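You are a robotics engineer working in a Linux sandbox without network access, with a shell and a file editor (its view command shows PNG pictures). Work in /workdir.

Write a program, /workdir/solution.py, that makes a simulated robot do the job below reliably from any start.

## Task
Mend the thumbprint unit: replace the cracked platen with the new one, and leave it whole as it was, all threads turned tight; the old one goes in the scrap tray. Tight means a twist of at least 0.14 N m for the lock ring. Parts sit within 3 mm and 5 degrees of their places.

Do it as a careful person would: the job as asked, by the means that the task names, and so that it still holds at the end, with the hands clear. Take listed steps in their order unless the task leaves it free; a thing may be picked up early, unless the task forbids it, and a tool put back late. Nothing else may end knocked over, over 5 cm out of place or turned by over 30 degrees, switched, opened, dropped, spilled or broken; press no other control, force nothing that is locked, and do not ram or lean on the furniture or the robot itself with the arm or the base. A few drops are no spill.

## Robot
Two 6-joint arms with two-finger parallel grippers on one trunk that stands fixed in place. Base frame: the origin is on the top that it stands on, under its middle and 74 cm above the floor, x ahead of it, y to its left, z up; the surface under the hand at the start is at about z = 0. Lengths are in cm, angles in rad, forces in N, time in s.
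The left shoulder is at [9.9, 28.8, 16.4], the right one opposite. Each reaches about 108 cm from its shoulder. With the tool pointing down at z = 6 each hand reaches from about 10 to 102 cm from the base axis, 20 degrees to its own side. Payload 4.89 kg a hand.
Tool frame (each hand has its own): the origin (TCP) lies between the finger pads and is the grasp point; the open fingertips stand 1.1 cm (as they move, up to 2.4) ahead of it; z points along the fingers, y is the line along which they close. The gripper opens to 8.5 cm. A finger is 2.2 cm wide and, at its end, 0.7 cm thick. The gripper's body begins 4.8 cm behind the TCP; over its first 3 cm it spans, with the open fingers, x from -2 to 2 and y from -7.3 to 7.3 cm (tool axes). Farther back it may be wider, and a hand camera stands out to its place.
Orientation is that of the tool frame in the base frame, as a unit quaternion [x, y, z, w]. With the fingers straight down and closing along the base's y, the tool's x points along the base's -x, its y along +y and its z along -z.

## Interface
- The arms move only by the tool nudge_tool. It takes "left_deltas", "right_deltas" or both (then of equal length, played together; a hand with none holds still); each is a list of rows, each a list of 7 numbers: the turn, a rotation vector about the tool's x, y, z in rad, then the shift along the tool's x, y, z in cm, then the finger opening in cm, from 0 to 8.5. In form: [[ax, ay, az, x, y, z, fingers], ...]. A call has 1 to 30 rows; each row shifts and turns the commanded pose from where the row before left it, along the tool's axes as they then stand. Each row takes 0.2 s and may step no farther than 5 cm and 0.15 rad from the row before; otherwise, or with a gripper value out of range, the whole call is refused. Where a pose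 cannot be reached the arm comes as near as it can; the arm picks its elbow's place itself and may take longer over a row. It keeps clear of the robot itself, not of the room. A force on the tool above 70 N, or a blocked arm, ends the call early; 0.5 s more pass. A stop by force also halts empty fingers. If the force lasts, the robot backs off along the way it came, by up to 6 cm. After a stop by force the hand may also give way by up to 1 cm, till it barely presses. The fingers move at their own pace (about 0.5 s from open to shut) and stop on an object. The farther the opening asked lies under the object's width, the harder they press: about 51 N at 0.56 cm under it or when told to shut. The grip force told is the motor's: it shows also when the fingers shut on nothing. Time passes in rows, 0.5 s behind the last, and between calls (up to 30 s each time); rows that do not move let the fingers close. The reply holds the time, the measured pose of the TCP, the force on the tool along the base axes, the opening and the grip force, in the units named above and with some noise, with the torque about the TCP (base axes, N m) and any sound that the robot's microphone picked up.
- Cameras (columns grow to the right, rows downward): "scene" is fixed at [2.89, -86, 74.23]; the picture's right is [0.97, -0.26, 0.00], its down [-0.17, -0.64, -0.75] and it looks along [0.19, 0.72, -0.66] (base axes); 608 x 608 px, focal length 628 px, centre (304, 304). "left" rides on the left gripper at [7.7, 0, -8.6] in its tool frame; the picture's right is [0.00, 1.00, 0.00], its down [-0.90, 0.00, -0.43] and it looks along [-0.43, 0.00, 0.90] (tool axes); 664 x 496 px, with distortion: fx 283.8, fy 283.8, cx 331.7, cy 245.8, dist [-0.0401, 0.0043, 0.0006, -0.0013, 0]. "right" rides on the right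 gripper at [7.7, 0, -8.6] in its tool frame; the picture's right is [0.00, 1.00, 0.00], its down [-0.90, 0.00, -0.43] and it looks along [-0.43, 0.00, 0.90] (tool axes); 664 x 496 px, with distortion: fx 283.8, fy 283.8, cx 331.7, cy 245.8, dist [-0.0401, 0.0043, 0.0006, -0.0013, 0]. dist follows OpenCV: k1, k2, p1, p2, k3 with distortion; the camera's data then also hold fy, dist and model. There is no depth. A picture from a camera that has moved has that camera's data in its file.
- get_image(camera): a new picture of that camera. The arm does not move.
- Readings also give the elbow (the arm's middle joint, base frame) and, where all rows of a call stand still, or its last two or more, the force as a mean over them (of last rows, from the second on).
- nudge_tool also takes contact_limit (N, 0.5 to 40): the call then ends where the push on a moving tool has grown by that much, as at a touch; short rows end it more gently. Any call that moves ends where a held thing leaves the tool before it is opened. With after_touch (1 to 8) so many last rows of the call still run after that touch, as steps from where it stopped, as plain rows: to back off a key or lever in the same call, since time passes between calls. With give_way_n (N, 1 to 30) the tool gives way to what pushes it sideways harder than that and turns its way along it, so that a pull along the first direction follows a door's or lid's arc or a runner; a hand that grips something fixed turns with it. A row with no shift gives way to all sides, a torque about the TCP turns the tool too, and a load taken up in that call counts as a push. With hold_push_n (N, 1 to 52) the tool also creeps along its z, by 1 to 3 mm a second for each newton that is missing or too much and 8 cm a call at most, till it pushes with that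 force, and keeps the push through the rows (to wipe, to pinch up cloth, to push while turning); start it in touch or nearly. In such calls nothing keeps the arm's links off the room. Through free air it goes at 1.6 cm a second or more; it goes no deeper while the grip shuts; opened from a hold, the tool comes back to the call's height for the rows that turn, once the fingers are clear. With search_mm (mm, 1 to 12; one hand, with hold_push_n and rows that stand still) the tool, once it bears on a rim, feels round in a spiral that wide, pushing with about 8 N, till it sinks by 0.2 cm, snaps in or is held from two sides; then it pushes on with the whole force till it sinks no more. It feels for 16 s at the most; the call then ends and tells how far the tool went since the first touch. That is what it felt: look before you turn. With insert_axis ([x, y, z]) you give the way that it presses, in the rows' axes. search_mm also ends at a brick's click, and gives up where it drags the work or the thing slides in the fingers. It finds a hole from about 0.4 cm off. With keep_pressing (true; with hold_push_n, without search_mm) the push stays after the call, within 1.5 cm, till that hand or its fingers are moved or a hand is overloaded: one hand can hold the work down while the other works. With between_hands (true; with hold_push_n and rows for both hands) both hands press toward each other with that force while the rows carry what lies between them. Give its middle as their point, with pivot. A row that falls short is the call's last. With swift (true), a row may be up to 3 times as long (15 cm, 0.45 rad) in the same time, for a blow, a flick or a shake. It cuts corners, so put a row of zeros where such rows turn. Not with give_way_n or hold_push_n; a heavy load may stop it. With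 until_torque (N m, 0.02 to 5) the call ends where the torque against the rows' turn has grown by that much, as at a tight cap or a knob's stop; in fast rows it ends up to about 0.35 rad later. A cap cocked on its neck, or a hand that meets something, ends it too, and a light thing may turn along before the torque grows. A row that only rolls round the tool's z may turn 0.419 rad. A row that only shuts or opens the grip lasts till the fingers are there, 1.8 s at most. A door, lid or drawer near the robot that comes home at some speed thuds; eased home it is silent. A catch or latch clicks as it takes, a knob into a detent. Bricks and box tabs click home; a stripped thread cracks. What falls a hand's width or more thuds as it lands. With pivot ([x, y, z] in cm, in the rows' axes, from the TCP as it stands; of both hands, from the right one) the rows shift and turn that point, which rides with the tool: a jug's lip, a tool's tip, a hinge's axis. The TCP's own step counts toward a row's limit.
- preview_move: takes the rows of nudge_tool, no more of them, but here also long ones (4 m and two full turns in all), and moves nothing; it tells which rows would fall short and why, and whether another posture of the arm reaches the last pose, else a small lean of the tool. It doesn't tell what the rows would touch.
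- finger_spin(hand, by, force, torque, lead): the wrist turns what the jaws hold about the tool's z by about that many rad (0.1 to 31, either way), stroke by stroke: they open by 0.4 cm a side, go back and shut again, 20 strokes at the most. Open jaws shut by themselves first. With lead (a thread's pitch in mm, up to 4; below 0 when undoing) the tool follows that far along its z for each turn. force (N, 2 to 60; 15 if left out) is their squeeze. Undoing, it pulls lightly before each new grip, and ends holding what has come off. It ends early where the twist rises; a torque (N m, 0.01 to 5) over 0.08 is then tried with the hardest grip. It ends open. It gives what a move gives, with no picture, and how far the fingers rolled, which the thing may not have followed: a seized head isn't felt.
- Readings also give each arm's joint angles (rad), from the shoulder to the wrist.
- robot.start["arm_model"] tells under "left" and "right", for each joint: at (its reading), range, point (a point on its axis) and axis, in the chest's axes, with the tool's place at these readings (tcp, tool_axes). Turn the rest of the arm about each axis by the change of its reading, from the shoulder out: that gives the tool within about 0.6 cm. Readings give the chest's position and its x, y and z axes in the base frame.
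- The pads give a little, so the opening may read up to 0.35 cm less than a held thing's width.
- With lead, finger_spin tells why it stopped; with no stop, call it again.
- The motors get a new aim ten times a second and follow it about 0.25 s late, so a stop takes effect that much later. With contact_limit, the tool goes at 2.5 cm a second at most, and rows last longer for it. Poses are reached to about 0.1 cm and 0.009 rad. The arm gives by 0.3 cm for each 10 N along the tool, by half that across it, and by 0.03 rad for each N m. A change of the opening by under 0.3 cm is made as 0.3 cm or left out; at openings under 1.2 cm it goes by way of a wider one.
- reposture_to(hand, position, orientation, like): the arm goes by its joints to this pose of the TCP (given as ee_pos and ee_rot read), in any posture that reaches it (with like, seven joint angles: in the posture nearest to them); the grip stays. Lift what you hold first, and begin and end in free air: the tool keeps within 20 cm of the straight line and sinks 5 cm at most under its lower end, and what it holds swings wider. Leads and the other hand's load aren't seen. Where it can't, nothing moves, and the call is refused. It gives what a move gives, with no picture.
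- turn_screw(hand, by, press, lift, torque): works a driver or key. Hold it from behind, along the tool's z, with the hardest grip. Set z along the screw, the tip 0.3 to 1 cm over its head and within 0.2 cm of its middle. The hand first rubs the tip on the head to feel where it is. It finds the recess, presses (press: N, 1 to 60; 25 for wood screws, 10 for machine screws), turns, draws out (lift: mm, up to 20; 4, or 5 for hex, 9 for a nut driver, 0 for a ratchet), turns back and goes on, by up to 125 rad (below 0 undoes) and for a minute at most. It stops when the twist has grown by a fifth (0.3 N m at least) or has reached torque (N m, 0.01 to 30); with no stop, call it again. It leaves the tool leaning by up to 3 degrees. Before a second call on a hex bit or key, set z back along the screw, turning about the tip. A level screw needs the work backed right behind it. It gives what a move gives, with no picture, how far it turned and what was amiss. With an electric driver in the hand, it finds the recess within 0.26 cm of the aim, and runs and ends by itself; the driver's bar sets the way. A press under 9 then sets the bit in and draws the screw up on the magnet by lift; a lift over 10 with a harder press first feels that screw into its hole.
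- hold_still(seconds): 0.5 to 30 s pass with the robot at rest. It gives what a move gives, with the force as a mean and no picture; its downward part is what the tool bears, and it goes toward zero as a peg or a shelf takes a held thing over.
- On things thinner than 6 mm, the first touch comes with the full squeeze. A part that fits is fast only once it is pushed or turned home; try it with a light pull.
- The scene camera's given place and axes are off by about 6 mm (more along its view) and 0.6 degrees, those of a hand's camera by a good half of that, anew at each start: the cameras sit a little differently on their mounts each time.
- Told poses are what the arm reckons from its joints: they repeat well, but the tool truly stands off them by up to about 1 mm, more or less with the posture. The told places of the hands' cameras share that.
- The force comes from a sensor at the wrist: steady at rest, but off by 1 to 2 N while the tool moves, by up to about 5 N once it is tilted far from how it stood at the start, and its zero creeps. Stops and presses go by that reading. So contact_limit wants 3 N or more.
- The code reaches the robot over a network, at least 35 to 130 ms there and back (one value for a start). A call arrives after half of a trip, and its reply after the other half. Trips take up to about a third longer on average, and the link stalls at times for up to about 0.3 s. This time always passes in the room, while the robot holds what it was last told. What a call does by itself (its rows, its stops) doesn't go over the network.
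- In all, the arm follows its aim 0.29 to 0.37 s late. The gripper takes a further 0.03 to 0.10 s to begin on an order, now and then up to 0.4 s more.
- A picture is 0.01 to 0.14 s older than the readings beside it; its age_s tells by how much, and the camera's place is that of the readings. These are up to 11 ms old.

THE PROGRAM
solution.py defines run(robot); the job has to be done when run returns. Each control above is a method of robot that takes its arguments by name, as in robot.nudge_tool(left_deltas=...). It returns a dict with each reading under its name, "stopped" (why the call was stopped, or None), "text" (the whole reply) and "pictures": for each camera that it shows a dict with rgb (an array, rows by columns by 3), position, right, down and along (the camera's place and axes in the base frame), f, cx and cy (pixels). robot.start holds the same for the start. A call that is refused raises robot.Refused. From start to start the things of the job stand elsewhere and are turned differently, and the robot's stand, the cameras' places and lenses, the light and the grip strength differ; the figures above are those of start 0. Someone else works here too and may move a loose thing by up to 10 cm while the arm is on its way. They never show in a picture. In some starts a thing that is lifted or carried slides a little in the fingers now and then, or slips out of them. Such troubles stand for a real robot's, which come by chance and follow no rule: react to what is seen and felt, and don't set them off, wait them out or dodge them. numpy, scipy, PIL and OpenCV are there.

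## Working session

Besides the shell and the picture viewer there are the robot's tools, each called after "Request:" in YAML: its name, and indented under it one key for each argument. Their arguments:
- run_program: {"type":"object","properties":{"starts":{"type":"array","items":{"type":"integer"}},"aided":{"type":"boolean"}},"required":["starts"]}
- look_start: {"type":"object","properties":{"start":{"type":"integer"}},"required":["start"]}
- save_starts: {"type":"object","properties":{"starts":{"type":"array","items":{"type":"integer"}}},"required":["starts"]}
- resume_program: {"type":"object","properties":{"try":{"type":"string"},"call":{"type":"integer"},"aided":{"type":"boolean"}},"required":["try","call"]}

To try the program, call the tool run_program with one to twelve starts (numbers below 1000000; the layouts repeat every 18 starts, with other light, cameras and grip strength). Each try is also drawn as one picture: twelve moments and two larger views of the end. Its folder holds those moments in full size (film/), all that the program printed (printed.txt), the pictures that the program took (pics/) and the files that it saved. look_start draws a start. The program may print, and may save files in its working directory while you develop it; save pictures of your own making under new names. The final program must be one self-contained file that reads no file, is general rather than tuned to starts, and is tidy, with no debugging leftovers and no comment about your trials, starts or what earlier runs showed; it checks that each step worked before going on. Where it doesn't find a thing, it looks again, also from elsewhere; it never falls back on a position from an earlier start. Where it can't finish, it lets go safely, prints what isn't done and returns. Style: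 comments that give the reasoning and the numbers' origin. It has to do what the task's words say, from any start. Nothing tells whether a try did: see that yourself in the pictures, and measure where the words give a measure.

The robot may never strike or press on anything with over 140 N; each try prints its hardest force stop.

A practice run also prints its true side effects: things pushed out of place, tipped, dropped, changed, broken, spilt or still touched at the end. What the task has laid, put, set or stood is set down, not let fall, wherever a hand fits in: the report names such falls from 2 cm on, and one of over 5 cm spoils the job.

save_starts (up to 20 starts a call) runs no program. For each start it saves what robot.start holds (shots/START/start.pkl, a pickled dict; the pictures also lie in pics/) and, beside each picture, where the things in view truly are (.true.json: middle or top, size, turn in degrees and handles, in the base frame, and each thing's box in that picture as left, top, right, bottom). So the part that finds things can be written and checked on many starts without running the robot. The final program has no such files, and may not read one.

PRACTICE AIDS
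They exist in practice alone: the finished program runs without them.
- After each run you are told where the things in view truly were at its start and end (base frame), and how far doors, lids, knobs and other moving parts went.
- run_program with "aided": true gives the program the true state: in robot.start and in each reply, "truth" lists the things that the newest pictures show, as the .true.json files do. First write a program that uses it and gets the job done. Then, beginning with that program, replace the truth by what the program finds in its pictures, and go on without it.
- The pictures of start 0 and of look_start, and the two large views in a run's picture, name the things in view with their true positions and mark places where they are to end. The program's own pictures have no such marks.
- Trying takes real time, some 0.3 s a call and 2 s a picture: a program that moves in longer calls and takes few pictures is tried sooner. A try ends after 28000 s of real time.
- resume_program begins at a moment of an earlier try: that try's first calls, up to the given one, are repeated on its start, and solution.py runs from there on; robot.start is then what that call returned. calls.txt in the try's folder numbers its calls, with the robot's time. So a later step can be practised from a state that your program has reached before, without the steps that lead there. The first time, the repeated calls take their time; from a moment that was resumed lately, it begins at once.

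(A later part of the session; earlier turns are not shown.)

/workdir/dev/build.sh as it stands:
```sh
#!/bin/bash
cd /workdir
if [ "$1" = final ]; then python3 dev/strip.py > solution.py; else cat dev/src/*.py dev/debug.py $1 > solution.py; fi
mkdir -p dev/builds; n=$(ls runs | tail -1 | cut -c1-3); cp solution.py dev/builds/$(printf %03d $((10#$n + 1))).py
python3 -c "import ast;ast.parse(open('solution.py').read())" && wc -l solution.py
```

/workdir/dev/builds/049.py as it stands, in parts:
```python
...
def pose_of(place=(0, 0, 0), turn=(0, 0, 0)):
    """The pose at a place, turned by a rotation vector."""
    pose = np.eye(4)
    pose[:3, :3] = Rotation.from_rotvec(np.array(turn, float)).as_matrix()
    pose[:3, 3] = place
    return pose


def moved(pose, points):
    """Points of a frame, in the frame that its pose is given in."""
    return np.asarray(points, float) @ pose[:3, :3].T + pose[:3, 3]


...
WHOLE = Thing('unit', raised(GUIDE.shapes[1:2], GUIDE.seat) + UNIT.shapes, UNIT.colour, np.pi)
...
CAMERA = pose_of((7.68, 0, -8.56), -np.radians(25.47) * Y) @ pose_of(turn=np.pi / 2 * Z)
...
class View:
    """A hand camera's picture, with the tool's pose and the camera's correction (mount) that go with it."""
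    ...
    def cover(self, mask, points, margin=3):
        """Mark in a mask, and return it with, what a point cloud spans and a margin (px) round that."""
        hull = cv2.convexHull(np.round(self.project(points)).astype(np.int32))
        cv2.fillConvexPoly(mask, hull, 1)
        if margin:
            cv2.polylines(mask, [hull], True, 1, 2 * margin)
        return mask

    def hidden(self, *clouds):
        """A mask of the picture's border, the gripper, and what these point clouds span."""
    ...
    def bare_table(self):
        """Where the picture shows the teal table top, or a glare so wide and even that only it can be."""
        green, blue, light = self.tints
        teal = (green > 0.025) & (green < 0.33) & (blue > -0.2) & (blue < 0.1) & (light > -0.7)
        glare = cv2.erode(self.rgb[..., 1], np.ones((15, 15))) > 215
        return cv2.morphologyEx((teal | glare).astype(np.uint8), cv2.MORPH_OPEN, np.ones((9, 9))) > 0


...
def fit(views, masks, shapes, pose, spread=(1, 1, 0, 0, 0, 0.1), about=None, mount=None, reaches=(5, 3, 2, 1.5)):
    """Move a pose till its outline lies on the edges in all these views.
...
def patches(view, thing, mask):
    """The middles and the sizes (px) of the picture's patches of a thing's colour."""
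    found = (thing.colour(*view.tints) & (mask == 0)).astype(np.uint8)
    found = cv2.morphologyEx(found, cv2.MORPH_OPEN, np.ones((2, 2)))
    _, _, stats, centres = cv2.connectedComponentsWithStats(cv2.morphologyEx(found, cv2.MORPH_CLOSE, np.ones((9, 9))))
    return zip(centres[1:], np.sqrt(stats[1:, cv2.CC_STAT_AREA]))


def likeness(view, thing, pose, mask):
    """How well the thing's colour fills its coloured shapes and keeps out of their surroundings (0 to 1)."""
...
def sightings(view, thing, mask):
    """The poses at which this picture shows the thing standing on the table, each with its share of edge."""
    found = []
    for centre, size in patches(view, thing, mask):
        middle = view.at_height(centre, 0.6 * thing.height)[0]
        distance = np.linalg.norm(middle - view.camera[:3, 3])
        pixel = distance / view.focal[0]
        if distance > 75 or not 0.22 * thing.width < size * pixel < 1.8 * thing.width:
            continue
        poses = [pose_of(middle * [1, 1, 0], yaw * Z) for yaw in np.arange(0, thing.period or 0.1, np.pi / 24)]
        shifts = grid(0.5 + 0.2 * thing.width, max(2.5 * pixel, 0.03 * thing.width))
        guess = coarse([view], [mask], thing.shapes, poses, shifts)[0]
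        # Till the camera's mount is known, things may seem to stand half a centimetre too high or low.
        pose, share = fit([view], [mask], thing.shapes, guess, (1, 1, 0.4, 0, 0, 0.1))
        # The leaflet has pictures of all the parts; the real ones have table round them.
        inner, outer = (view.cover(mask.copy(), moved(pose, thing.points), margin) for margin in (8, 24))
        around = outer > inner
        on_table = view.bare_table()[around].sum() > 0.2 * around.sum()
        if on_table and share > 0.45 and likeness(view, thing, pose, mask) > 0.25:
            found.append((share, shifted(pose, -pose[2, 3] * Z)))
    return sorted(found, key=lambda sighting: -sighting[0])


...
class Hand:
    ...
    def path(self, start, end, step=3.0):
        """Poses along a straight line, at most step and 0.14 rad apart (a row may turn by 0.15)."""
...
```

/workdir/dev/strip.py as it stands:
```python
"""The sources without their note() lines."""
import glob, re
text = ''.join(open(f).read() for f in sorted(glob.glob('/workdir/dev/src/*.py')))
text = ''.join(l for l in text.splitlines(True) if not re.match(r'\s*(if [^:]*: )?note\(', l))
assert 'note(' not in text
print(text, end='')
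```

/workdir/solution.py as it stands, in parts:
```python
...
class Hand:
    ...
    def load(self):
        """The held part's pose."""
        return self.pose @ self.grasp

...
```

Request:
run_program:
  starts: [118,116,129,144,10,9,160,161,162,163,164,165]
  aided: true

```text
start 118: the program ran to its end; ended at 102 s after 89 calls; force stops 0; side effects: none; picture: runs/049_start118/film.png
truly, at the start (base frame, cm): thumbprint unit middle [15.3, 15.0, 3.2], turned 110.0 degrees; platen middle [4.5, 8.9, 1.6], turned -3.0 degrees; finger guide middle [15.3, 15.0, 6.9], turned 110.0 degrees; scrap tray top [22.6, -11.3, 0.4], turned 135.0 degrees; scrap tray middle [22.6, -11.3, 1.4], turned 135.0 degrees
truly, at the end (base frame, cm): thumbprint unit middle [15.2, 15.1, 3.2], turned 110.0 degrees; platen middle [4.5, 8.9, 1.6], turned -3.0 degrees; lock ring middle [15.2, 15.1, 7.0], turned 110.0 degrees; finger guide middle [31.0, 9.0, 1.9], turned 110.0 degrees; cracked platen middle [15.2, 15.1, 7.1], turned 110.0 degrees; scrap tray top [22.6, -11.3, 0.4], turned 135.0 degrees; scrap tray middle [22.6, -11.3, 1.4], turned 135.0 degrees
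CRASH SystemError('enough')
time 102.2 calls 89 pics 17

start 116: the program ran to its end; ended at 94 s after 79 calls; force stops 0; side effects: none; picture: runs/049_start116/film.png
truly, at the start (base frame, cm): thumbprint unit middle [17.4, -5.8, 3.2], turned -73.0 degrees; platen middle [32.5, -3.1, 1.6], turned -110.0 degrees; lock ring middle [17.4, -5.8, 7.0], turned -73.0 degrees; finger guide middle [17.4, -5.8, 6.9], turned -73.0 degrees; cracked platen middle [17.4, -5.8, 7.1], turned -73.0 degrees; leaflet middle [41.8, -35.8, 13.3], turned -85.0 degrees
truly, at the end (base frame, cm): thumbprint unit middle [17.4, -5.9, 3.2], turned -73.0 degrees; platen middle [32.5, -3.1, 1.6], turned -110.0 degrees; lock ring middle [17.4, -5.9, 7.0], turned -73.0 degrees; finger guide middle [3.0, -14.0, 1.9], turned -28.0 degrees; cracked platen middle [17.4, -5.9, 7.1], turned -73.0 degrees; scrap tray top [27.0, 19.0, 0.4], turned -90.0 degrees; scrap tray middle [27.0, 19.0, 1.4], turned -90.0 degrees; leaflet middle [41.8, -35.8, 13.3], turned -85.0 degrees
CRASH SystemError('enough')
time 93.9 calls 79 pics 16

start 129: the program ran to its end; ended at 100 s after 81 calls; force stops 0; side effects: none; picture: runs/049_start129/film.png
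truly, at the start (base frame, cm): thumbprint unit middle [25.0, -8.9, 3.2], turned -135.0 degrees; platen middle [26.5, -26.2, 1.6], turned -70.0 degrees; lock ring middle [25.0, -8.9, 7.0], turned -135.0 degrees; finger guide middle [25.0, -8.9, 6.9], turned -135.0 degrees; cracked platen middle [25.0, -8.9, 7.1], turned -135.0 degrees; scrap tray top [27.0, 19.0, 0.4], turned -90.0 degrees; leaflet middle [50.3, -31.5, 13.3], turned -78.0 degrees
truly, at the end (base frame, cm): thumbprint unit middle [25.0, -8.9, 3.2], turned -135.0 degrees; platen middle [26.5, -26.2, 1.6], turned -70.0 degrees; lock ring middle [25.0, -8.9, 7.0], turned -135.0 degrees; finger guide middle [9.0, -14.0, 1.9], turned -135.0 degrees; cracked platen middle [25.0, -8.9, 7.1], turned -135.0 degrees; scrap tray top [27.0, 19.0, 0.4], turned -90.0 degrees; scrap tray middle [27.0, 19.0, 1.4], turned -90.0 degrees; leaflet middle [50.3, -31.5, 13.3], turned -78.0 degrees
CRASH SystemError('enough')
time 99.8 calls 81 pics 16

start 144: the program ran to its end; ended at 96 s after 80 calls; force stops 0; side effects: none; picture: runs/049_start144/film.png
truly, at the start (base frame, cm): thumbprint unit middle [15.6, 0.4, 3.2], turned -126.0 degrees; platen middle [24.9, -15.1, 1.6], turned -26.0 degrees; finger guide middle [15.6, 0.4, 6.9], turned -126.0 degrees; cracked platen middle [15.6, 0.4, 7.1], turned -126.0 degrees; leaflet middle [50.8, -33.1, 13.3], turned -89.0 degrees
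truly, at the end (base frame, cm): thumbprint unit middle [15.6, 0.4, 3.2], turned -126.0 degrees; platen middle [24.9, -15.1, 1.6], turned -26.0 degrees; lock ring middle [15.6, 0.4, 7.0], turned -126.0 degrees; finger guide middle [32.0, -3.0, 1.9], turned -126.0 degrees; cracked platen middle [15.6, 0.4, 7.1], turned -126.0 degrees; scrap tray top [22.0, 29.0, 0.4], turned -90.0 degrees; scrap tray middle [22.0, 29.0, 1.4], turned -90.0 degrees; leaflet middle [50.8, -33.1, 13.3], turned -89.0 degrees
CRASH SystemError('enough')
time 96.1 calls 80 pics 16

start 10: the program ran to its end; ended at 89 s after 80 calls; force stops 0; side effects: none; picture: runs/049_start10/film.png
truly, at the start (base frame, cm): thumbprint unit middle [15.3, 15.0, 3.2], turned 110.0 degrees; platen middle [4.5, 8.9, 1.6], turned -3.0 degrees; finger guide middle [15.3, 15.0, 6.9], turned 110.0 degrees; cracked platen middle [15.3, 15.0, 7.1], turned 110.0 degrees; scrap tray top [22.6, -11.3, 0.4], turned 135.0 degrees; scrap tray middle [22.6, -11.3, 1.4], turned 135.0 degrees
truly, at the end (base frame, cm): thumbprint unit middle [15.3, 15.0, 3.2], turned 110.0 degrees; platen middle [4.5, 8.9, 1.6], turned -3.0 degrees; finger guide middle [32.1, 15.1, 1.9], turned 110.0 degrees; scrap tray top [22.6, -11.3, 0.4], turned 135.0 degrees; scrap tray middle [22.6, -11.3, 1.4], turned 135.0 degrees
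CRASH SystemError('enough')
time 89.0 calls 80 pics 16

start 9: the program ran to its end; ended at 92 s after 80 calls; force stops 0; side effects: none; picture: runs/049_start9/film.png
truly, at the start (base frame, cm): thumbprint unit middle [20.0, 2.5, 3.2], turned -152.0 degrees; platen middle [20.4, -27.5, 1.6], turned 141.0 degrees; finger guide middle [20.0, 2.5, 6.9], turned -152.0 degrees; cracked platen middle [20.0, 2.5, 7.1], turned -152.0 degrees; scrap tray top [22.0, 24.0, 0.4], turned -90.0 degrees; leaflet middle [50.2, -36.8, 13.3], turned -92.0 degrees; scrap tray middle [22.0, 24.0, 1.4], turned -90.0 degrees
truly, at the end (base frame, cm): thumbprint unit middle [20.0, 2.5, 3.2], turned -152.0 degrees; platen middle [20.4, -27.5, 1.6], turned 141.0 degrees; lock ring middle [20.0, 2.5, 7.0], turned -152.0 degrees; finger guide middle [35.0, -4.9, 1.9], turned -152.0 degrees; cracked platen middle [20.0, 2.5, 7.1], turned -152.0 degrees; scrap tray top [22.0, 24.0, 0.4], turned -90.0 degrees; scrap tray middle [22.0, 24.0, 1.4], turned -90.0 degrees; leaflet middle [50.2, -36.8, 13.3], turned -92.0 degrees
CRASH SystemError('enough')
time 92.2 calls 80 pics 16

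start 160: the program ran to its end; ended at 93 s after 76 calls; force stops 0; side effects: none; picture: runs/049_start160/film.png
truly, at the start (base frame, cm): thumbprint unit middle [31.8, -10.6, 3.2], turned -6.0 degrees; platen middle [13.0, -10.9, 1.6], turned 151.0 degrees; lock ring middle [31.8, -10.6, 7.0], turned -6.0 degrees; finger guide middle [31.8, -10.6, 6.9], turned -6.0 degrees; cracked platen middle [31.8, -10.6, 7.1], turned -6.0 degrees; scrap tray top [27.0, 19.0, 0.4], turned -90.0 degrees; leaflet middle [56.3, -41.5, 13.3], turned -92.0 degrees; scrap tray middle [27.0, 19.0, 1.4], turned -90.0 degrees
truly, at the end (base frame, cm): thumbprint unit middle [31.8, -10.6, 3.2], turned -6.0 degrees; platen middle [13.0, -10.9, 1.6], turned 151.0 degrees; lock ring middle [31.8, -10.6, 7.0], turned -6.0 degrees; finger guide middle [35.1, -26.9, 1.9], turned -6.0 degrees; cracked platen middle [31.8, -10.6, 7.1], turned -6.0 degrees; scrap tray top [27.0, 19.0, 0.4], turned -90.0 degrees; leaflet middle [56.3, -41.5, 13.3], turned -92.0 degrees
CRASH SystemError('enough')
time 93.0 calls 76 pics 16

start 161: the program ran to its end; ended at 90 s after 79 calls; force stops 0; side effects: none; picture: runs/049_start161/film.png
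truly, at the start (base frame, cm): thumbprint unit middle [19.3, 3.5, 3.2], turned -115.0 degrees; platen middle [35.9, -18.2, 1.6], turned 66.0 degrees; lock ring middle [19.3, 3.5, 7.0], turned -115.0 degrees; finger guide middle [19.3, 3.5, 6.9], turned -115.0 degrees; cracked platen middle [19.3, 3.5, 7.1], turned -115.0 degrees; scrap tray top [32.0, 24.0, 0.4], turned -90.0 degrees; leaflet middle [55.3, -37.3, 13.3], turned -96.0 degrees
truly, at the end (base frame, cm): thumbprint unit middle [19.2, 3.5, 3.2], turned -115.0 degrees; platen middle [35.9, -18.2, 1.6], turned 66.0 degrees; lock ring middle [19.2, 3.5, 7.0], turned -115.0 degrees; finger guide middle [17.0, -13.1, 1.9], turned -115.0 degrees; cracked platen middle [19.2, 3.5, 7.1], turned -115.0 degrees; scrap tray top [32.0, 24.0, 0.4], turned -90.0 degrees; scrap tray middle [32.0, 24.0, 1.4], turned -90.0 degrees; leaflet middle [55.3, -37.3, 13.3], turned -96.0 degrees
CRASH SystemError('enough')
time 90.5 calls 79 pics 16

start 162: the program ran to its end; ended at 90 s after 80 calls; force stops 0; side effects: none; picture: runs/049_start162/film.png
truly, at the start (base frame, cm): thumbprint unit middle [15.6, 0.4, 3.2], turned -126.0 degrees; platen middle [24.9, -15.1, 1.6], turned -26.0 degrees; finger guide middle [15.6, 0.4, 6.9], turned -126.0 degrees; cracked platen middle [15.6, 0.4, 7.1], turned -126.0 degrees; scrap tray top [22.0, 29.0, 0.4], turned -90.0 degrees; leaflet middle [50.8, -33.1, 13.3], turned -89.0 degrees
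truly, at the end (base frame, cm): thumbprint unit middle [15.6, 0.4, 3.2], turned -126.0 degrees; platen middle [24.9, -15.1, 1.6], turned -26.0 degrees; lock ring middle [15.6, 0.4, 7.0], turned -126.0 degrees; finger guide middle [32.0, -3.0, 1.9], turned -126.0 degrees; cracked platen middle [15.6, 0.4, 7.1], turned -126.0 degrees; scrap tray top [22.0, 29.0, 0.4], turned -90.0 degrees; scrap tray middle [22.0, 29.0, 1.4], turned -90.0 degrees; leaflet middle [50.8, -33.1, 13.3], turned -89.0 degrees
CRASH SystemError('enough')
time 90.1 calls 80 pics 16

start 163: the program ran to its end; ended at 91 s after 80 calls; force stops 0; side effects: none; picture: runs/049_start163/film.png
truly, at the start (base frame, cm): thumbprint unit middle [24.0, -4.5, 3.2], turned -31.0 degrees; platen middle [35.2, -17.4, 1.6], turned -25.0 degrees; lock ring middle [24.0, -4.5, 7.0], turned -31.0 degrees; finger guide middle [24.0, -4.5, 6.9], turned -31.0 degrees; cracked platen middle [24.0, -4.5, 7.1], turned -31.0 degrees; scrap tray top [27.0, 19.0, 0.4], turned -90.0 degrees; leaflet middle [49.1, -36.3, 13.3], turned -89.0 degrees; scrap tray middle [27.0, 19.0, 1.4], turned -90.0 degrees
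truly, at the end (base frame, cm): thumbprint unit middle [24.0, -4.5, 3.2], turned -31.0 degrees; platen middle [35.2, -17.4, 1.6], turned -25.0 degrees; lock ring middle [24.0, -4.5, 7.0], turned -31.0 degrees; finger guide middle [9.9, -13.9, 1.9], turned -31.0 degrees; cracked platen middle [24.0, -4.5, 7.1], turned -31.0 degrees; scrap tray top [27.0, 19.0, 0.4], turned -90.0 degrees; scrap tray middle [27.0, 19.0, 1.4], turned -90.0 degrees; leaflet middle [49.1, -36.3, 13.3], turned -89.0 degrees
CRASH SystemError('enough')
time 90.8 calls 80 pics 16

start 164: the program ran to its end; ended at 91 s after 80 calls; force stops 0; side effects: none; picture: runs/049_start164/film.png
truly, at the start (base frame, cm): thumbprint unit middle [22.3, -5.1, 3.2], turned -98.0 degrees; platen middle [35.9, -18.4, 1.6], turned -102.0 degrees; finger guide middle [22.3, -5.1, 6.9], turned -98.0 degrees; cracked platen middle [22.3, -5.1, 7.1], turned -98.0 degrees; scrap tray top [17.0, 19.0, 0.4], turned -90.0 degrees; leaflet middle [42.6, -44.8, 13.3], turned -99.0 degrees
truly, at the end (base frame, cm): thumbprint unit middle [22.3, -5.2, 3.2], turned -98.0 degrees; platen middle [35.9, -18.4, 1.6], turned -102.0 degrees; lock ring middle [22.3, -5.2, 7.0], turned -98.0 degrees; finger guide middle [38.9, -6.0, 1.9], turned -98.0 degrees; cracked platen middle [22.3, -5.2, 7.1], turned -98.0 degrees; scrap tray top [17.0, 19.0, 0.4], turned -90.0 degrees; scrap tray middle [17.0, 19.0, 1.4], turned -90.0 degrees; leaflet middle [42.6, -44.8, 13.3], turned -99.0 degrees
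CRASH SystemError('enough')
time 91.0 calls 80 pics 16

start 165: the program ran to its end; ended at 93 s after 80 calls; force stops 0; side effects: none; picture: runs/049_start165/film.png
truly, at the start (base frame, cm): thumbprint unit middle [25.0, -8.9, 3.2], turned -135.0 degrees; platen middle [26.5, -26.2, 1.6], turned -70.0 degrees; finger guide middle [25.0, -8.9, 6.9], turned -135.0 degrees; cracked platen middle [25.0, -8.9, 7.1], turned -135.0 degrees; scrap tray top [27.0, 19.0, 0.4], turned -90.0 degrees; leaflet middle [50.3, -31.5, 13.3], turned -78.0 degrees; scrap tray middle [27.0, 19.0, 1.4], turned -90.0 degrees
truly, at the end (base frame, cm): thumbprint unit middle [25.0, -8.9, 3.2], turned -135.0 degrees; platen middle [26.5, -26.2, 1.6], turned -70.0 degrees; lock ring middle [25.0, -8.9, 7.0], turned -135.0 degrees; finger guide middle [39.0, 0.1, 1.9], turned -135.0 degrees; cracked platen middle [25.0, -8.9, 7.1], turned -135.0 degrees; scrap tray top [27.0, 19.0, 0.4], turned -90.0 degrees; scrap tray middle [27.0, 19.0, 1.4], turned -90.0 degrees; leaflet middle [50.3, -31.5, 13.3], turned -78.0 degrees
CRASH SystemError('enough')
time 92.6 calls 80 pics 16
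```

```bash
cd /workdir && for d in runs/049_*; do echo $d $(sed -n '/STEP take off the finger/,/STEP undo/p' $d/log.txt | awk '{gsub(/[][]/," ")} /SOUND/{printf "%s ", $5} / pull /{printf "%s ", $7} /closed/{printf "| "} /TROUBLE/{printf "TROUBLE "}'); done
```

```text
runs/049_start10 | -6.7 pop -0.4
runs/049_start116 | -5.2 pop -0.6
runs/049_start118 pop | snap -5.4 -6.2 -6.9 | -6.6 pop -1.4
runs/049_start129 | -6.4 pop -0.3
runs/049_start144 | -6.2 pop -0.4
runs/049_start160 | -9.2 pop -0.4
runs/049_start161 | -5.8 pop -0.5
runs/049_start162 | -8. pop -0.5
runs/049_start163 | -6.4 pop -0.9
runs/049_start164 | -6.5 pop -0.7
runs/049_start165 | -6.8 pop -1.
runs/049_start9 | -9.7 pop -0.7
```

```bash
cd /workdir && dev/build.sh final && cp solution.py dev/final_050.py && diff dev/final_037.py solution.py; grep -n "note(\|_state\|truth" solution.py; awk 'length>120' solution.py | wc -l
```

```text
1569 solution.py
1153c1153
<         """Draw the held part straight up.
---
>         """Draw the held part straight up, and make sure that the unit stays behind.
1155,1156c1155,1157
<         A push fit may hold more than the 19 N that the unit weighs. So the pull is kept to the 12 N that
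<         4.5 mm of the arm's give make, and the part is rocked about its foot: harder with each fresh grip.
---
>         A push fit may hold more than the 19 N that the unit weighs, but lets go when rocked with some
>         0.5 N m. The unit withstands that only while most of its weight is on the table, so the pull is
>         brought back to 7 N, which is 2.5 mm of the arm's give, before each rock.
1158,1160c1159,1167
<         hand, thing, level = self.hand, self.hand.held, self.hand.pose
<         for rock in (0.015, 0.025, 0.04, 0.06):
<             if not hand.held:
---
>         hand, thing = self.hand, self.hand.held
>         for rock, axis in product((0.02, 0.025, 0.03, 0.035, 0.04), (X, Y, None)):
>             hand.play(hand.rows_by((0.25 + 0.035 * hand.wrench[2]) * Z, 0.13) + [STILL])
>             if hand.wrench[2] > -4:
>                 if not hand.feel(max(CLEAR - hand.lowest, 1) * Z, 8, 0.5):
>                     return
>             elif axis is None:  # a fit that has snapped back under the fingers yields only to a fresh grip
>                 hand.ease()
>                 self.let_go(hand)
1162,1170c1169,1171
<             hand.play(hand.rows_by(0.45 * Z, 0.16) + [STILL])
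<             for axis in (X, Y):
<                 if hand.wrench[2] < -5:
<                     rows = [np.r_[sense * rock * axis, 0, 0, 0] for sense in (1, 0, -1, -1, 0, 1)]
<                     hand.play(rows + hand.rows_by(0.08 * Z, 0.1) + [STILL], pivot=list(hand.grasp[:3, 3]))
<             if hand.wrench[2] >= -5:
<                 return hand.go(shifted(hand.pose, max(0, CLEAR - hand.lowest) * Z), step=0.6)
<             hand.go(level)
<             self.let_go(hand)
---
>             else:
>                 row = np.r_[rock * axis, 0, 0, 0]
>                 hand.play([row, STILL, STILL, -row, STILL], pivot=list(hand.grasp[:3, 3]))
0
```

Request:
run_program:
  starts: [213,214,215,216,217,218,219,220,221,222,223,224]
  aided: false

```text
start 213: the program ran to its end; ended at 864 s after 710 calls; force stops 0; side effects: none; picture: runs/050_start213/film.png
truly, at the start (base frame, cm): thumbprint unit middle [22.5, 0.4, 3.2], turned -10.0 degrees; platen middle [15.4, -27.4, 1.6], turned 29.0 degrees; lock ring middle [22.5, 0.4, 7.0], turned -10.0 degrees; finger guide middle [22.5, 0.4, 6.9], turned -10.0 degrees; cracked platen middle [22.5, 0.4, 7.1], turned -10.0 degrees; leaflet middle [49.4, -32.2, 13.3], turned -104.0 degrees; scrap tray middle [32.0, 24.0, 1.4], turned -90.0 degrees
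truly, at the end (base frame, cm): thumbprint unit middle [22.4, 0.3, 3.2], turned -10.0 degrees; platen middle [22.4, 0.3, 7.1], turned 23.0 degrees; lock ring middle [22.4, 0.3, 7.0], turned 58.0 degrees; finger guide middle [22.4, 0.3, 6.9], turned -10.0 degrees; cracked platen middle [31.8, 24.0, 1.8], turned -100.0 degrees; scrap tray top [32.0, 24.0, 0.4], turned -90.0 degrees; leaflet middle [49.4, -32.2, 13.3], turned -104.0 degrees; scrap tray middle [32.0, 24.0, 1.4], turned -90.0 degrees
The unit is mended.

start 214: the program ran to its end; ended at 1152 s after 944 calls; force stops 0; side effects: none; picture: runs/050_start214/film.png
truly, at the start (base frame, cm): thumbprint unit middle [31.8, -10.6, 3.2], turned -6.0 degrees; platen middle [12.9, -10.9, 1.6], turned 151.0 degrees; lock ring middle [31.8, -10.6, 7.0], turned -6.0 degrees; finger guide middle [31.8, -10.6, 6.9], turned -6.0 degrees; cracked platen middle [31.8, -10.6, 7.1], turned -6.0 degrees; scrap tray top [27.0, 19.0, 0.4], turned -90.0 degrees; leaflet middle [56.3, -41.5, 13.3], turned -92.0 degrees
truly, at the end (base frame, cm): thumbprint unit middle [31.7, -10.6, 3.2], turned -6.0 degrees; platen middle [31.8, -10.6, 7.1], turned 144.0 degrees; lock ring middle [31.7, -10.6, 7.0], turned 97.0 degrees; finger guide middle [31.7, -10.6, 6.9], turned -6.0 degrees; cracked platen middle [27.0, 19.0, 1.8], turned -112.0 degrees; scrap tray top [27.0, 19.0, 0.4], turned -90.0 degrees; leaflet middle [56.3, -41.5, 13.3], turned -92.0 degrees
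Trouble: the lock ring does not go in
The unit is mended.

start 215: the program ran to its end; ended at 901 s after 703 calls; force stops 0; side effects: none; picture: runs/050_start215/film.png
truly, at the start (base frame, cm): thumbprint unit middle [19.3, 3.5, 3.2], turned -115.0 degrees; platen middle [35.9, -18.2, 1.6], turned 66.0 degrees; finger guide middle [19.3, 3.5, 6.9], turned -115.0 degrees; cracked platen middle [19.3, 3.5, 7.1], turned -115.0 degrees; scrap tray top [32.0, 24.0, 0.4], turned -90.0 degrees; leaflet middle [55.3, -37.3, 13.3], turned -96.0 degrees; scrap tray middle [32.0, 24.0, 1.4], turned -90.0 degrees
truly, at the end (base frame, cm): thumbprint unit middle [19.2, 3.4, 3.2], turned -115.0 degrees; platen middle [19.1, 3.4, 7.1], turned 70.0 degrees; platen seal middle [19.1, 3.4, 7.7], turned 133.0 degrees; finger guide middle [19.2, 3.4, 6.9], turned -115.0 degrees; cracked platen middle [32.4, 24.1, 1.8], turned -99.0 degrees; scrap tray top [32.0, 24.0, 0.4], turned -90.0 degrees; leaflet middle [55.3, -37.3, 13.3], turned -96.0 degrees; scrap tray middle [32.0, 24.0, 1.4], turned -90.0 degrees
The unit is mended.

start 216: the program ran to its end; ended at 916 s after 758 calls; force stops 0; side effects: none; picture: runs/050_start216/film.png
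truly, at the start (base frame, cm): thumbprint unit middle [15.6, 0.4, 3.2], turned -126.0 degrees; platen middle [24.9, -15.1, 1.6], turned -26.0 degrees; lock ring middle [15.6, 0.4, 7.0], turned -126.0 degrees; finger guide middle [15.6, 0.4, 6.9], turned -126.0 degrees; cracked platen middle [15.6, 0.4, 7.1], turned -126.0 degrees; scrap tray top [22.0, 29.0, 0.4], turned -90.0 degrees; leaflet middle [50.8, -33.1, 13.3], turned -89.0 degrees
truly, at the end (base frame, cm): thumbprint unit middle [15.6, 0.3, 3.2], turned -126.0 degrees; platen middle [15.6, 0.3, 7.1], turned -44.0 degrees; platen seal middle [15.6, 0.4, 7.7], turned 115.0 degrees; lock ring middle [15.6, 0.3, 7.0], turned -28.0 degrees; finger guide middle [15.6, 0.3, 6.9], turned -126.0 degrees; cracked platen middle [22.5, 29.6, 1.8], turned 48.0 degrees; scrap tray top [22.0, 29.0, 0.4], turned -90.0 degrees; leaflet middle [50.8, -33.1, 13.3], turned -89.0 degrees; scrap tray middle [22.0, 29.0, 1.4], turned -90.0 degrees
Trouble: the finger guide is not where it was
The unit is mended.

start 217: the program ran to its end; ended at 837 s after 690 calls; force stops 0; side effects: none; picture: runs/050_start217/film.png
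truly, at the start (base frame, cm): thumbprint unit middle [24.0, -4.5, 3.2], turned -31.0 degrees; platen middle [35.2, -17.4, 1.6], turned -25.0 degrees; finger guide middle [24.0, -4.5, 6.9], turned -31.0 degrees; cracked platen middle [24.0, -4.5, 7.1], turned -31.0 degrees; leaflet middle [49.1, -36.3, 13.3], turned -89.0 degrees; scrap tray middle [27.0, 19.0, 1.4], turned -90.0 degrees
truly, at the end (base frame, cm): thumbprint unit middle [24.0, -4.5, 3.2], turned -31.0 degrees; platen middle [23.9, -4.5, 7.1], turned -27.0 degrees; platen seal middle [23.9, -4.5, 7.7], turned -147.0 degrees; lock ring middle [24.0, -4.5, 7.0], turned 61.0 degrees; finger guide middle [24.0, -4.5, 6.9], turned -31.0 degrees; cracked platen middle [27.5, 19.0, 1.8], turned -112.0 degrees; scrap tray top [27.0, 19.0, 0.4], turned -90.0 degrees; leaflet middle [49.1, -36.3, 13.3], turned -89.0 degrees
The unit is mended.

start 218: the program ran to its end; ended at 1015 s after 774 calls; force stops 0; side effects: none; picture: runs/050_start218/film.png
truly, at the start (base frame, cm): thumbprint unit middle [22.3, -5.1, 3.2], turned -98.0 degrees; platen middle [35.9, -18.4, 1.6], turned -102.0 degrees; lock ring middle [22.3, -5.1, 7.0], turned -98.0 degrees; finger guide middle [22.3, -5.1, 6.9], turned -98.0 degrees; cracked platen middle [22.3, -5.1, 7.1], turned -98.0 degrees; scrap tray top [17.0, 19.0, 0.4], turned -90.0 degrees; leaflet middle [42.6, -44.8, 13.3], turned -99.0 degrees
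truly, at the end (base frame, cm): thumbprint unit middle [22.2, -5.2, 3.2], turned -98.0 degrees; platen middle [22.2, -5.2, 7.1], turned -111.0 degrees; lock ring middle [22.2, -5.2, 7.0], turned -40.0 degrees; finger guide middle [22.2, -5.2, 6.9], turned -98.0 degrees; cracked platen middle [16.9, 19.2, 1.8], turned -11.0 degrees; scrap tray top [17.0, 19.0, 0.4], turned -90.0 degrees; leaflet middle [42.6, -44.8, 13.3], turned -99.0 degrees
Trouble: the finger guide is not where it was
The unit is mended.

start 219: the program ran to its end; ended at 1001 s after 793 calls; force stops 0; side effects: none; picture: runs/050_start219/film.png
truly, at the start (base frame, cm): thumbprint unit middle [25.0, -8.9, 3.2], turned -135.0 degrees; platen middle [26.5, -26.2, 1.6], turned -70.0 degrees; lock ring middle [25.0, -8.9, 7.0], turned -135.0 degrees; finger guide middle [25.0, -8.9, 6.9], turned -135.0 degrees; cracked platen middle [25.0, -8.9, 7.1], turned -135.0 degrees; scrap tray top [27.0, 19.0, 0.4], turned -90.0 degrees; leaflet middle [50.3, -31.5, 13.3], turned -78.0 degrees
truly, at the end (base frame, cm): thumbprint unit middle [24.9, -9.0, 3.2], turned -135.0 degrees; platen middle [25.0, -9.0, 7.1], turned -76.0 degrees; platen seal middle [25.0, -9.0, 7.7], turned 135.0 degrees; lock ring middle [24.9, -9.0, 7.0], turned -38.0 degrees; finger guide middle [24.9, -9.0, 6.9], turned -135.0 degrees; cracked platen middle [26.7, 19.1, 1.8], turned -112.0 degrees; scrap tray top [27.0, 19.0, 0.4], turned -90.0 degrees; leaflet middle [50.3, -31.5, 13.3], turned -78.0 degrees
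Trouble: the new platen slipped out of the fingers
The unit is mended.

start 220: the program ran to its end; ended at 222 s after 238 calls; force stops 0; side effects: none; picture: runs/050_start220/film.png
truly, at the start (base frame, cm): thumbprint unit middle [24.0, 1.8, 3.2], turned -72.0 degrees; platen middle [11.7, -16.5, 1.6], turned -145.0 degrees; finger guide middle [24.0, 1.8, 6.9], turned -72.0 degrees; cracked platen middle [24.0, 1.8, 7.1], turned -72.0 degrees; scrap tray top [27.0, 24.0, 0.4], turned -90.0 degrees; leaflet middle [53.1, -32.1, 13.3], turned -94.0 degrees; scrap tray middle [27.0, 24.0, 1.4], turned -90.0 degrees
truly, at the end (base frame, cm): thumbprint unit middle [24.0, 1.8, 3.2], turned -72.0 degrees; platen middle [11.7, -16.5, 1.6], turned -145.0 degrees; lock ring middle [24.0, 1.8, 7.0], turned -72.0 degrees; finger guide middle [24.0, 1.8, 6.9], turned -72.0 degrees; cracked platen middle [24.0, 1.8, 7.1], turned -72.0 degrees; scrap tray top [27.0, 24.0, 0.4], turned -90.0 degrees; leaflet middle [53.1, -32.1, 13.3], turned -94.0 degrees; scrap tray middle [27.0, 24.0, 1.4], turned -90.0 degrees
Trouble: the unit is not to be seen
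Trouble: the unit is not to be seen
Trouble: the unit is not to be seen
Trouble: the unit is not to be seen
Trouble: the unit is not to be seen
Trouble: the unit is not to be seen
Trouble: the unit is not to be seen
Trouble: the unit is not to be seen
Not done: measure the unit; take off the finger guide; undo the lock ring; take the cracked platen out; lay the cracked platen in the tray; set the seal aside; put in the new platen; put in the seal; put in the lock ring; put in the finger guide

start 221: the program ran to its end; ended at 1033 s after 890 calls; force stops 0; side effects: none; picture: runs/050_start221/film.png
truly, at the start (base frame, cm): thumbprint unit middle [21.6, 2.3, 3.2], turned -150.0 degrees; platen middle [21.1, -15.6, 1.6], turned 133.0 degrees; lock ring middle [21.6, 2.3, 7.0], turned -150.0 degrees; finger guide middle [21.6, 2.3, 6.9], turned -150.0 degrees; cracked platen middle [21.6, 2.3, 7.1], turned -150.0 degrees; scrap tray top [32.0, 24.0, 0.4], turned -90.0 degrees; leaflet middle [56.0, -33.8, 13.3], turned -102.0 degrees
truly, at the end (base frame, cm): thumbprint unit middle [21.6, 2.2, 3.2], turned -150.0 degrees; platen middle [21.5, 2.2, 7.1], turned 116.0 degrees; platen seal middle [21.5, 2.2, 7.7], turned -113.0 degrees; lock ring middle [21.6, 2.2, 7.0], turned -50.0 degrees; finger guide middle [21.6, 2.2, 6.9], turned -150.0 degrees; cracked platen middle [31.7, 24.1, 1.8], turned -99.0 degrees; scrap tray top [32.0, 24.0, 0.4], turned -90.0 degrees; leaflet middle [56.0, -33.8, 13.3], turned -102.0 degrees; scrap tray middle [32.0, 24.0, 1.4], turned -90.0 degrees
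Trouble: the seal slipped out of the fingers
Trouble: the seal slipped out of the fingers
Trouble: the seal slipped out of the fingers
The unit is mended.

start 222: the program ran to its end; ended at 853 s after 697 calls; force stops 0; side effects: none; picture: runs/050_start222/film.png
truly, at the start (base frame, cm): thumbprint unit middle [28.9, -5.0, 3.2], turned -95.0 degrees; platen middle [13.8, -11.8, 1.6], turned 175.0 degrees; finger guide middle [28.9, -5.0, 6.9], turned -95.0 degrees; cracked platen middle [28.9, -5.0, 7.1], turned -95.0 degrees; scrap tray top [22.0, 14.0, 0.4], turned -90.0 degrees; leaflet middle [44.9, -45.7, 13.3], turned -101.0 degrees
truly, at the end (base frame, cm): thumbprint unit middle [28.8, -5.0, 3.2], turned -95.0 degrees; platen middle [28.8, -5.1, 7.1], turned 169.0 degrees; lock ring middle [28.8, -5.0, 7.0], turned -22.0 degrees; finger guide middle [28.8, -5.0, 6.9], turned -96.0 degrees; cracked platen middle [21.8, 13.8, 1.8], turned -124.0 degrees; scrap tray top [22.0, 14.0, 0.4], turned -90.0 degrees; leaflet middle [44.9, -45.7, 13.3], turned -101.0 degrees
The unit is mended.

start 223: the program ran to its end; ended at 896 s after 745 calls; force stops 0; side effects: none; picture: runs/050_start223/film.png
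truly, at the start (base frame, cm): thumbprint unit middle [9.9, -14.6, 3.2], turned -48.0 degrees; platen middle [28.2, -4.9, 1.6], turned -170.0 degrees; finger guide middle [9.9, -14.6, 6.9], turned -48.0 degrees; cracked platen middle [9.9, -14.6, 7.1], turned -48.0 degrees; scrap tray top [22.0, 14.0, 0.4], turned -90.0 degrees; leaflet middle [39.2, -36.5, 13.3], turned -106.0 degrees
truly, at the end (base frame, cm): thumbprint unit middle [9.8, -14.8, 3.2], turned -48.0 degrees; platen middle [9.7, -14.8, 7.1], turned -153.0 degrees; platen seal middle [9.7, -14.8, 7.7], turned -161.0 degrees; lock ring middle [9.8, -14.8, 7.0], turned 10.0 degrees; finger guide middle [9.8, -14.8, 6.9], turned -48.0 degrees; cracked platen middle [22.4, 14.1, 1.8], turned -125.0 degrees; scrap tray top [22.0, 14.0, 0.4], turned -90.0 degrees; leaflet middle [39.2, -36.5, 13.3], turned -106.0 degrees
The unit is mended.

start 224: the program ran to its end; ended at 911 s after 702 calls; force stops 0; side effects: none; picture: runs/050_start224/film.png
truly, at the start (base frame, cm): thumbprint unit middle [17.4, -5.8, 3.2], turned -73.0 degrees; platen middle [32.5, -3.1, 1.6], turned -110.0 degrees; finger guide middle [17.4, -5.8, 6.9], turned -73.0 degrees; cracked platen middle [17.4, -5.8, 7.1], turned -73.0 degrees; scrap tray top [27.0, 19.0, 0.4], turned -90.0 degrees; leaflet middle [41.8, -35.8, 13.3], turned -85.0 degrees; scrap tray middle [27.0, 19.0, 1.4], turned -90.0 degrees
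truly, at the end (base frame, cm): thumbprint unit middle [17.3, -5.9, 3.2], turned -73.0 degrees; platen middle [17.4, -6.0, 7.1], turned -110.0 degrees; platen seal middle [17.3, -6.0, 7.7], turned -180.0 degrees; lock ring middle [17.3, -5.9, 7.0], turned -19.0 degrees; finger guide middle [17.3, -5.9, 6.9], turned -74.0 degrees; cracked platen middle [27.4, 18.9, 1.8], turned -112.0 degrees; scrap tray top [27.0, 19.0, 0.4], turned -90.0 degrees; leaflet middle [41.8, -35.8, 13.3], turned -85.0 degrees; scrap tray middle [27.0, 19.0, 1.4], turned -90.0 degrees
The unit is mended.
```

```bash
cd /workdir && cmp solution.py dev/final_050.py && ls runs/050_start220/pics | grep png | tr '\n' ' ' && python3 - <<'E'
import cv2, json, numpy as np, glob
def sheet(files,out,cols=3):
    ims=[]
    for f in files:
        im=cv2.imread(f); j=json.load(open(f.replace('.png','.json')))
        cv2.putText(im,f.split('/')[-1]+' '+str(np.round(j['position'],1)),(5,20),0,0.6,(0,0,255),2); ims.append(im)
    while len(ims)%cols: ims.append(ims[0]*0)
    cv2.imwrite(out,np.vstack([np.hstack(ims[i:i+cols]) for i in range(0,len(ims),cols)]))
fs=sorted(f for f in glob.glob('runs/050_start220/pics/*.png') if 'scene' not in f)
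sheet(fs[2:11],'/tmp/a.png')
print(open(fs[6].replace('.png','.json')).read())
E
```

```text
000_left.png 000_right.png 000_scene.png 006_right.png 007_left.png 011_right.png 012_left.png 020_right.png 023_right.png 029_right.png 035_right.png 041_right.png 047_right.png 052_right.png 055_right.png 061_right.png 067_right.png 073_right.png 079_right.png 084_right.png 087_right.png 093_right.png 099_right.png 105_right.png 111_right.png 116_right.png 119_right.png 125_right.png 131_right.png 137_right.png 142_right.png 148_right.png 151_right.png 156_right.png 162_right.png 168_right.png 173_right.png 179_right.png 182_right.png 187_right.png 193_right.png 198_right.png 204_right.png 209_right.png 212_right.png 218_right.png 223_right.png 229_right.png 234_right.png 239_right.png 242_right.png 248_right.png 254_right.png 259_right.png 264_right.png {"position": [18.93, -4.56, 30.57], "right": [-0.7776, 0.6287, -0.0029], "down": [0.5657, 0.7017, 0.4331], "along": [0.2744, 0.3352, -0.9014], "f": 283.8, "cx": 331.7, "cy": 245.8, "fy": 283.8, "dist": [-0.0401, 0.0043, 0.0006, -0.0013, 0], "model": "radial", "age_s": 0.021}
```

View /tmp/a.png

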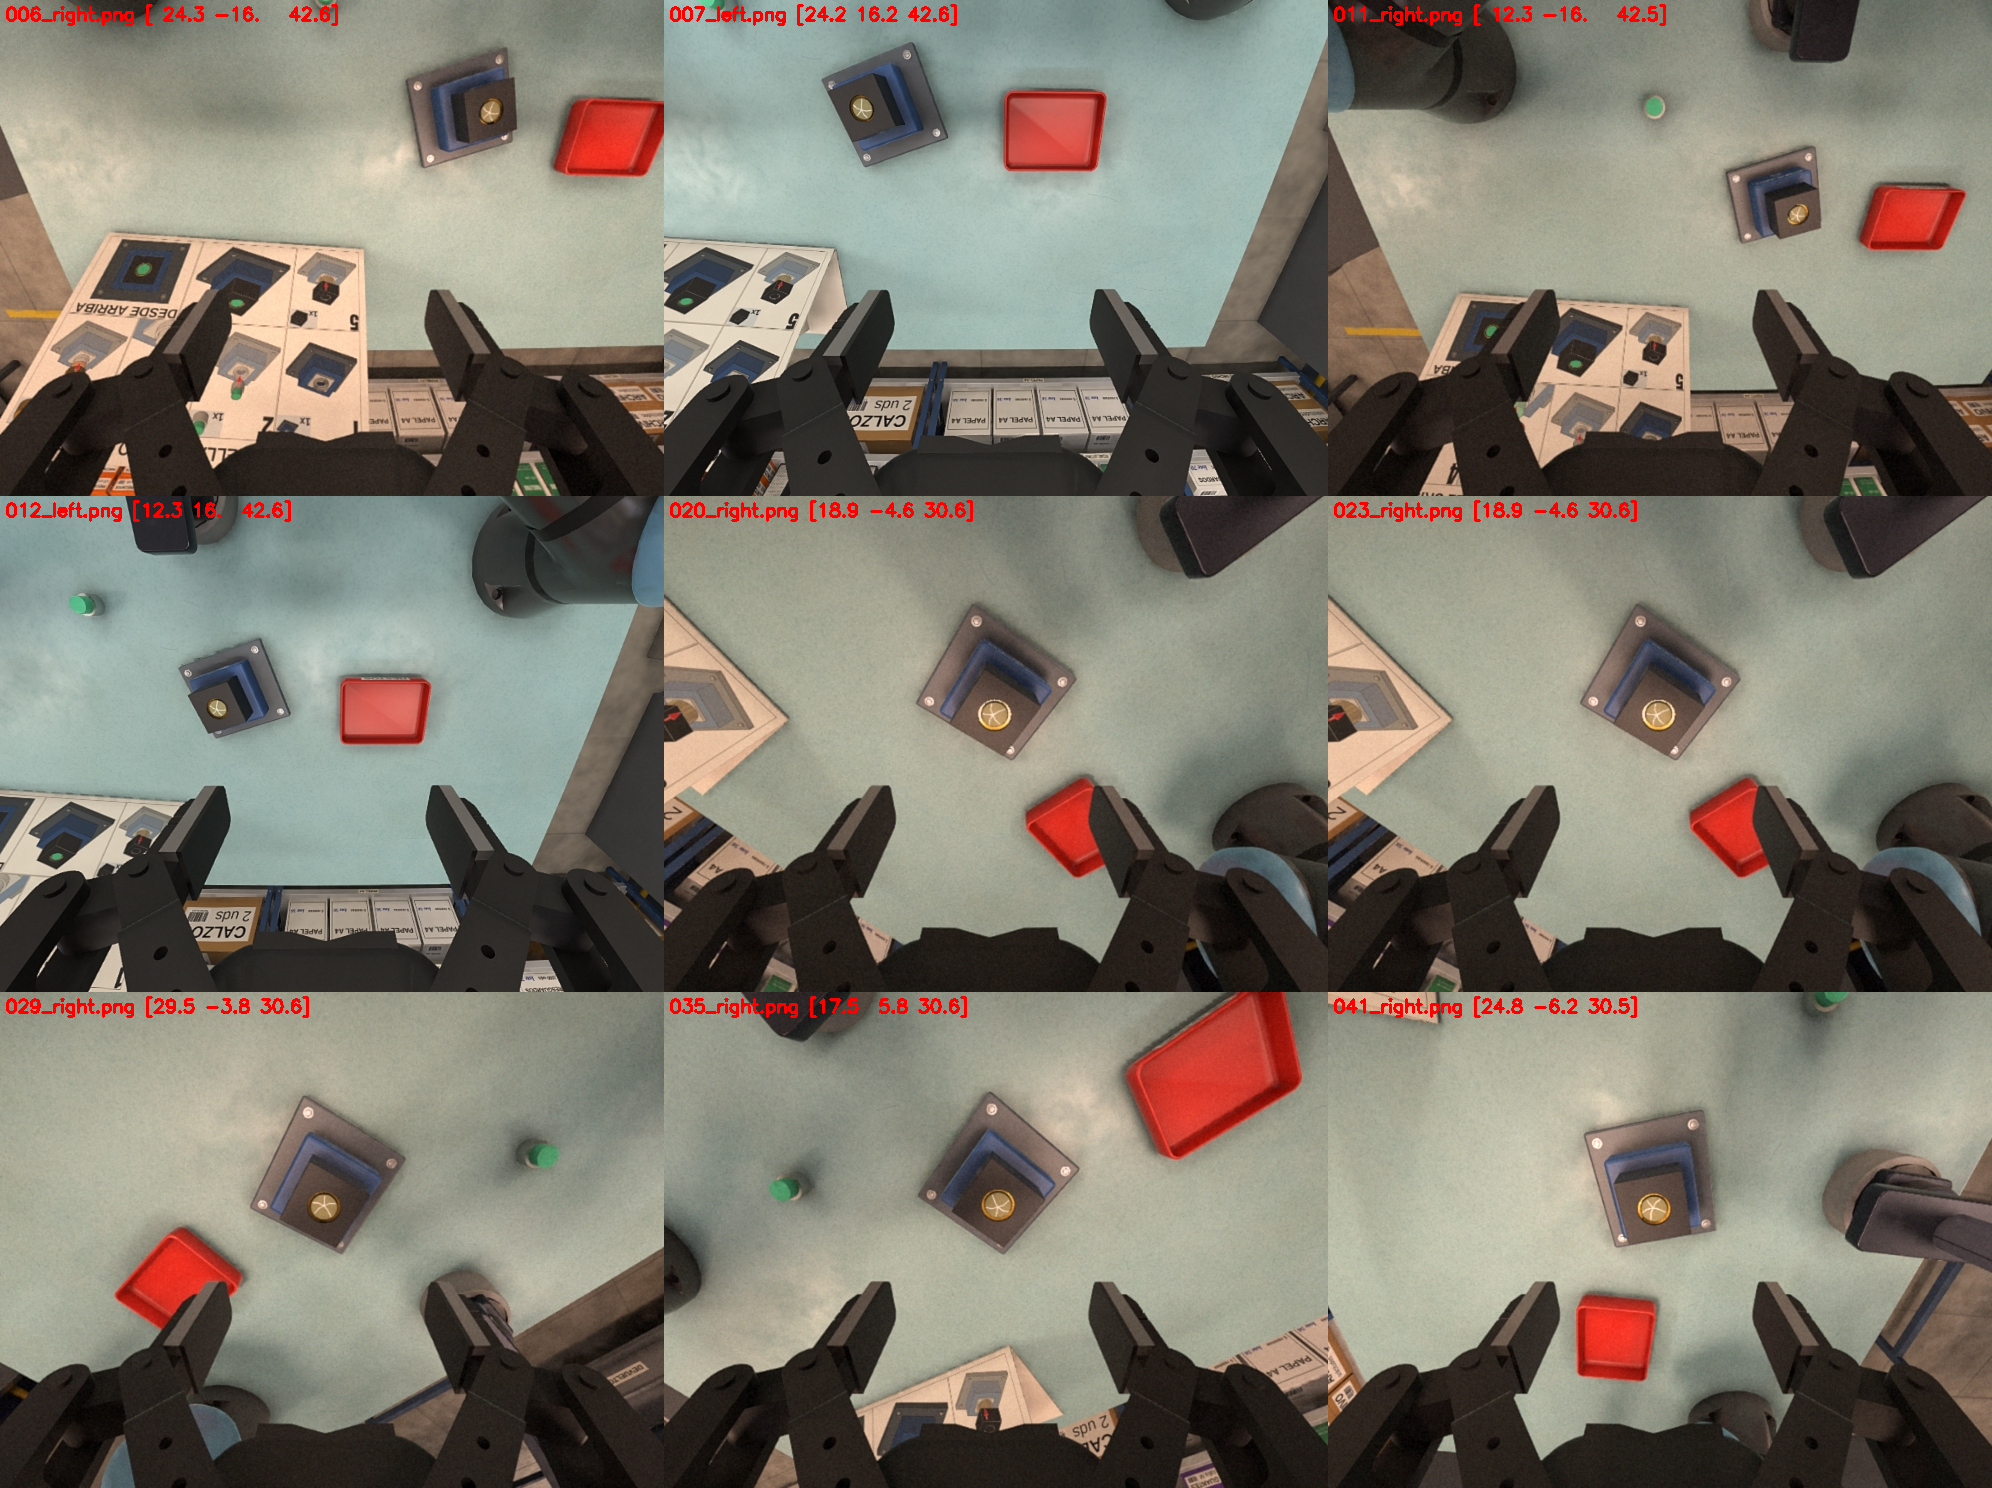

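```bash
cd /workdir && cat > /tmp/load.py <<'E'
import json, cv2, numpy as np, importlib.util, sys
def module(path):
    spec = importlib.util.spec_from_file_location('sol', path); m = importlib.util.module_from_spec(spec); spec.loader.exec_module(m); return m
def view(S, png, opening=8.5):
    j = json.load(open(png.replace('.png', '.json'))); j['rgb'] = cv2.imread(png)[..., ::-1].copy()
    R = np.array([j['right'], j['down'], j['along']]).T @ S.CAMERA[:3, :3].T
    tcp = np.array(j['position']) - R @ S.CAMERA[:3, 3]
    return S.View(j, tcp, opening, np.zeros(6))
E
python3 - <<'E'
import sys; sys.path.insert(0,'/tmp')
from load import *
import glob
S = module('/workdir/dev/final_050.py')
for n in ('006_right','007_left','020_right','029_right','035_right','041_right'):
    v = view(S, f'/workdir/runs/050_start220/pics/{n}.png'); m = v.hidden()
    g,b,l = v.tints
    pose = S.pose_of((24,1.8,0), np.radians(-72)*S.Z)
    pose, share = S.fit([v],[m],S.WHOLE.shapes,pose,(1,1,.4,0,0,.1), reaches=(9,5,3,2,1.5))
    inner, outer = (v.cover(m.copy(), S.moved(pose, S.WHOLE.points), k) for k in (8,24)); ar = outer>inner
    print(n, 'median g,b', np.median(g[:250]).round(3), np.median(b[:250]).round(3), 'share', round(share,2), 'like', round(S.likeness(v,S.WHOLE,pose,m),2), 'table round', round(v.bare_table()[ar].mean(),2), 'bare', v.bare_table()[:250].mean().round(2), len(S.sightings(v,S.WHOLE,m)), [(c.round(), round(s)) for c,s in S.patches(v,S.WHOLE,m) if s>10])
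E
ls shots | wc -l; ls runs | wc -l; grep -n "tints\|\.rgb" dev/src/*.py
```

```text
006_right median g,b -0.002 -0.114 share 0.88 like 0.36 table round 0.02 bare 0.08 0 [(array([479.,  81.]), 18), (array([440., 118.]), 22)]
007_left median g,b 0.121 -0.039 share 0.98 like 0.77 table round 1.0 bare 0.83 1 [(array([231., 105.]), 43), (array([ 39., 276.]), 28), (array([270., 395.]), 28)]
020_right median g,b 0.01 -0.11 share 0.82 like 0.21 table round 0.0 bare 0.12 0 [(array([346., 172.]), 26)]
029_right median g,b 0.005 -0.111 share 0.96 like 0.06 table round 0.02 bare 0.09 0 []
035_right median g,b 0.007 -0.107 share 0.82 like 0.15 table round 0.0 bare 0.11 0 [(array([323., 159.]), 21)]
041_right median g,b 0.004 -0.11 share 0.89 like 0.19 table round 0.01 bare 0.06 0 [(array([318., 162.]), 16), (array([363., 202.]), 17)]
18
163
dev/src/b_geo.py:154:        self.rgb = cv2.GaussianBlur(picture['rgb'].astype(np.float32), (0, 0), 0.7)
dev/src/b_geo.py:159:        red, green, blue = np.log(cv2.GaussianBlur(self.rgb, (0, 0), 1.0) + 6).transpose(2, 0, 1)
dev/src/b_geo.py:160:        self.tints = green - red, blue - green, green - np.median(green[:250])  # the upper half is mostly table
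dev/src/b_geo.py:199:        mask = np.ones(self.rgb.shape[:2], np.uint8)
dev/src/b_geo.py:215:        green, blue, light = self.tints
dev/src/b_geo.py:217:        glare = cv2.erode(self.rgb[..., 1], np.ones((15, 15))) > 215
dev/src/b_geo.py:273:    profile = np.mean([cv2.remap(view.rgb, (across + side * normals[:, ::-1] * [-1, 1]).astype(np.float32), None,
dev/src/b_geo.py:289:        slopes = np.stack(np.gradient(cv2.GaussianBlur(view.rgb, (0, 0), 1.2), axis=(1, 0)), axis=2)
dev/src/b_geo.py:355:    found = (thing.colour(*view.tints) & (mask == 0)).astype(np.uint8)
dev/src/b_geo.py:371:    found = thing.colour(*view.tints)
```

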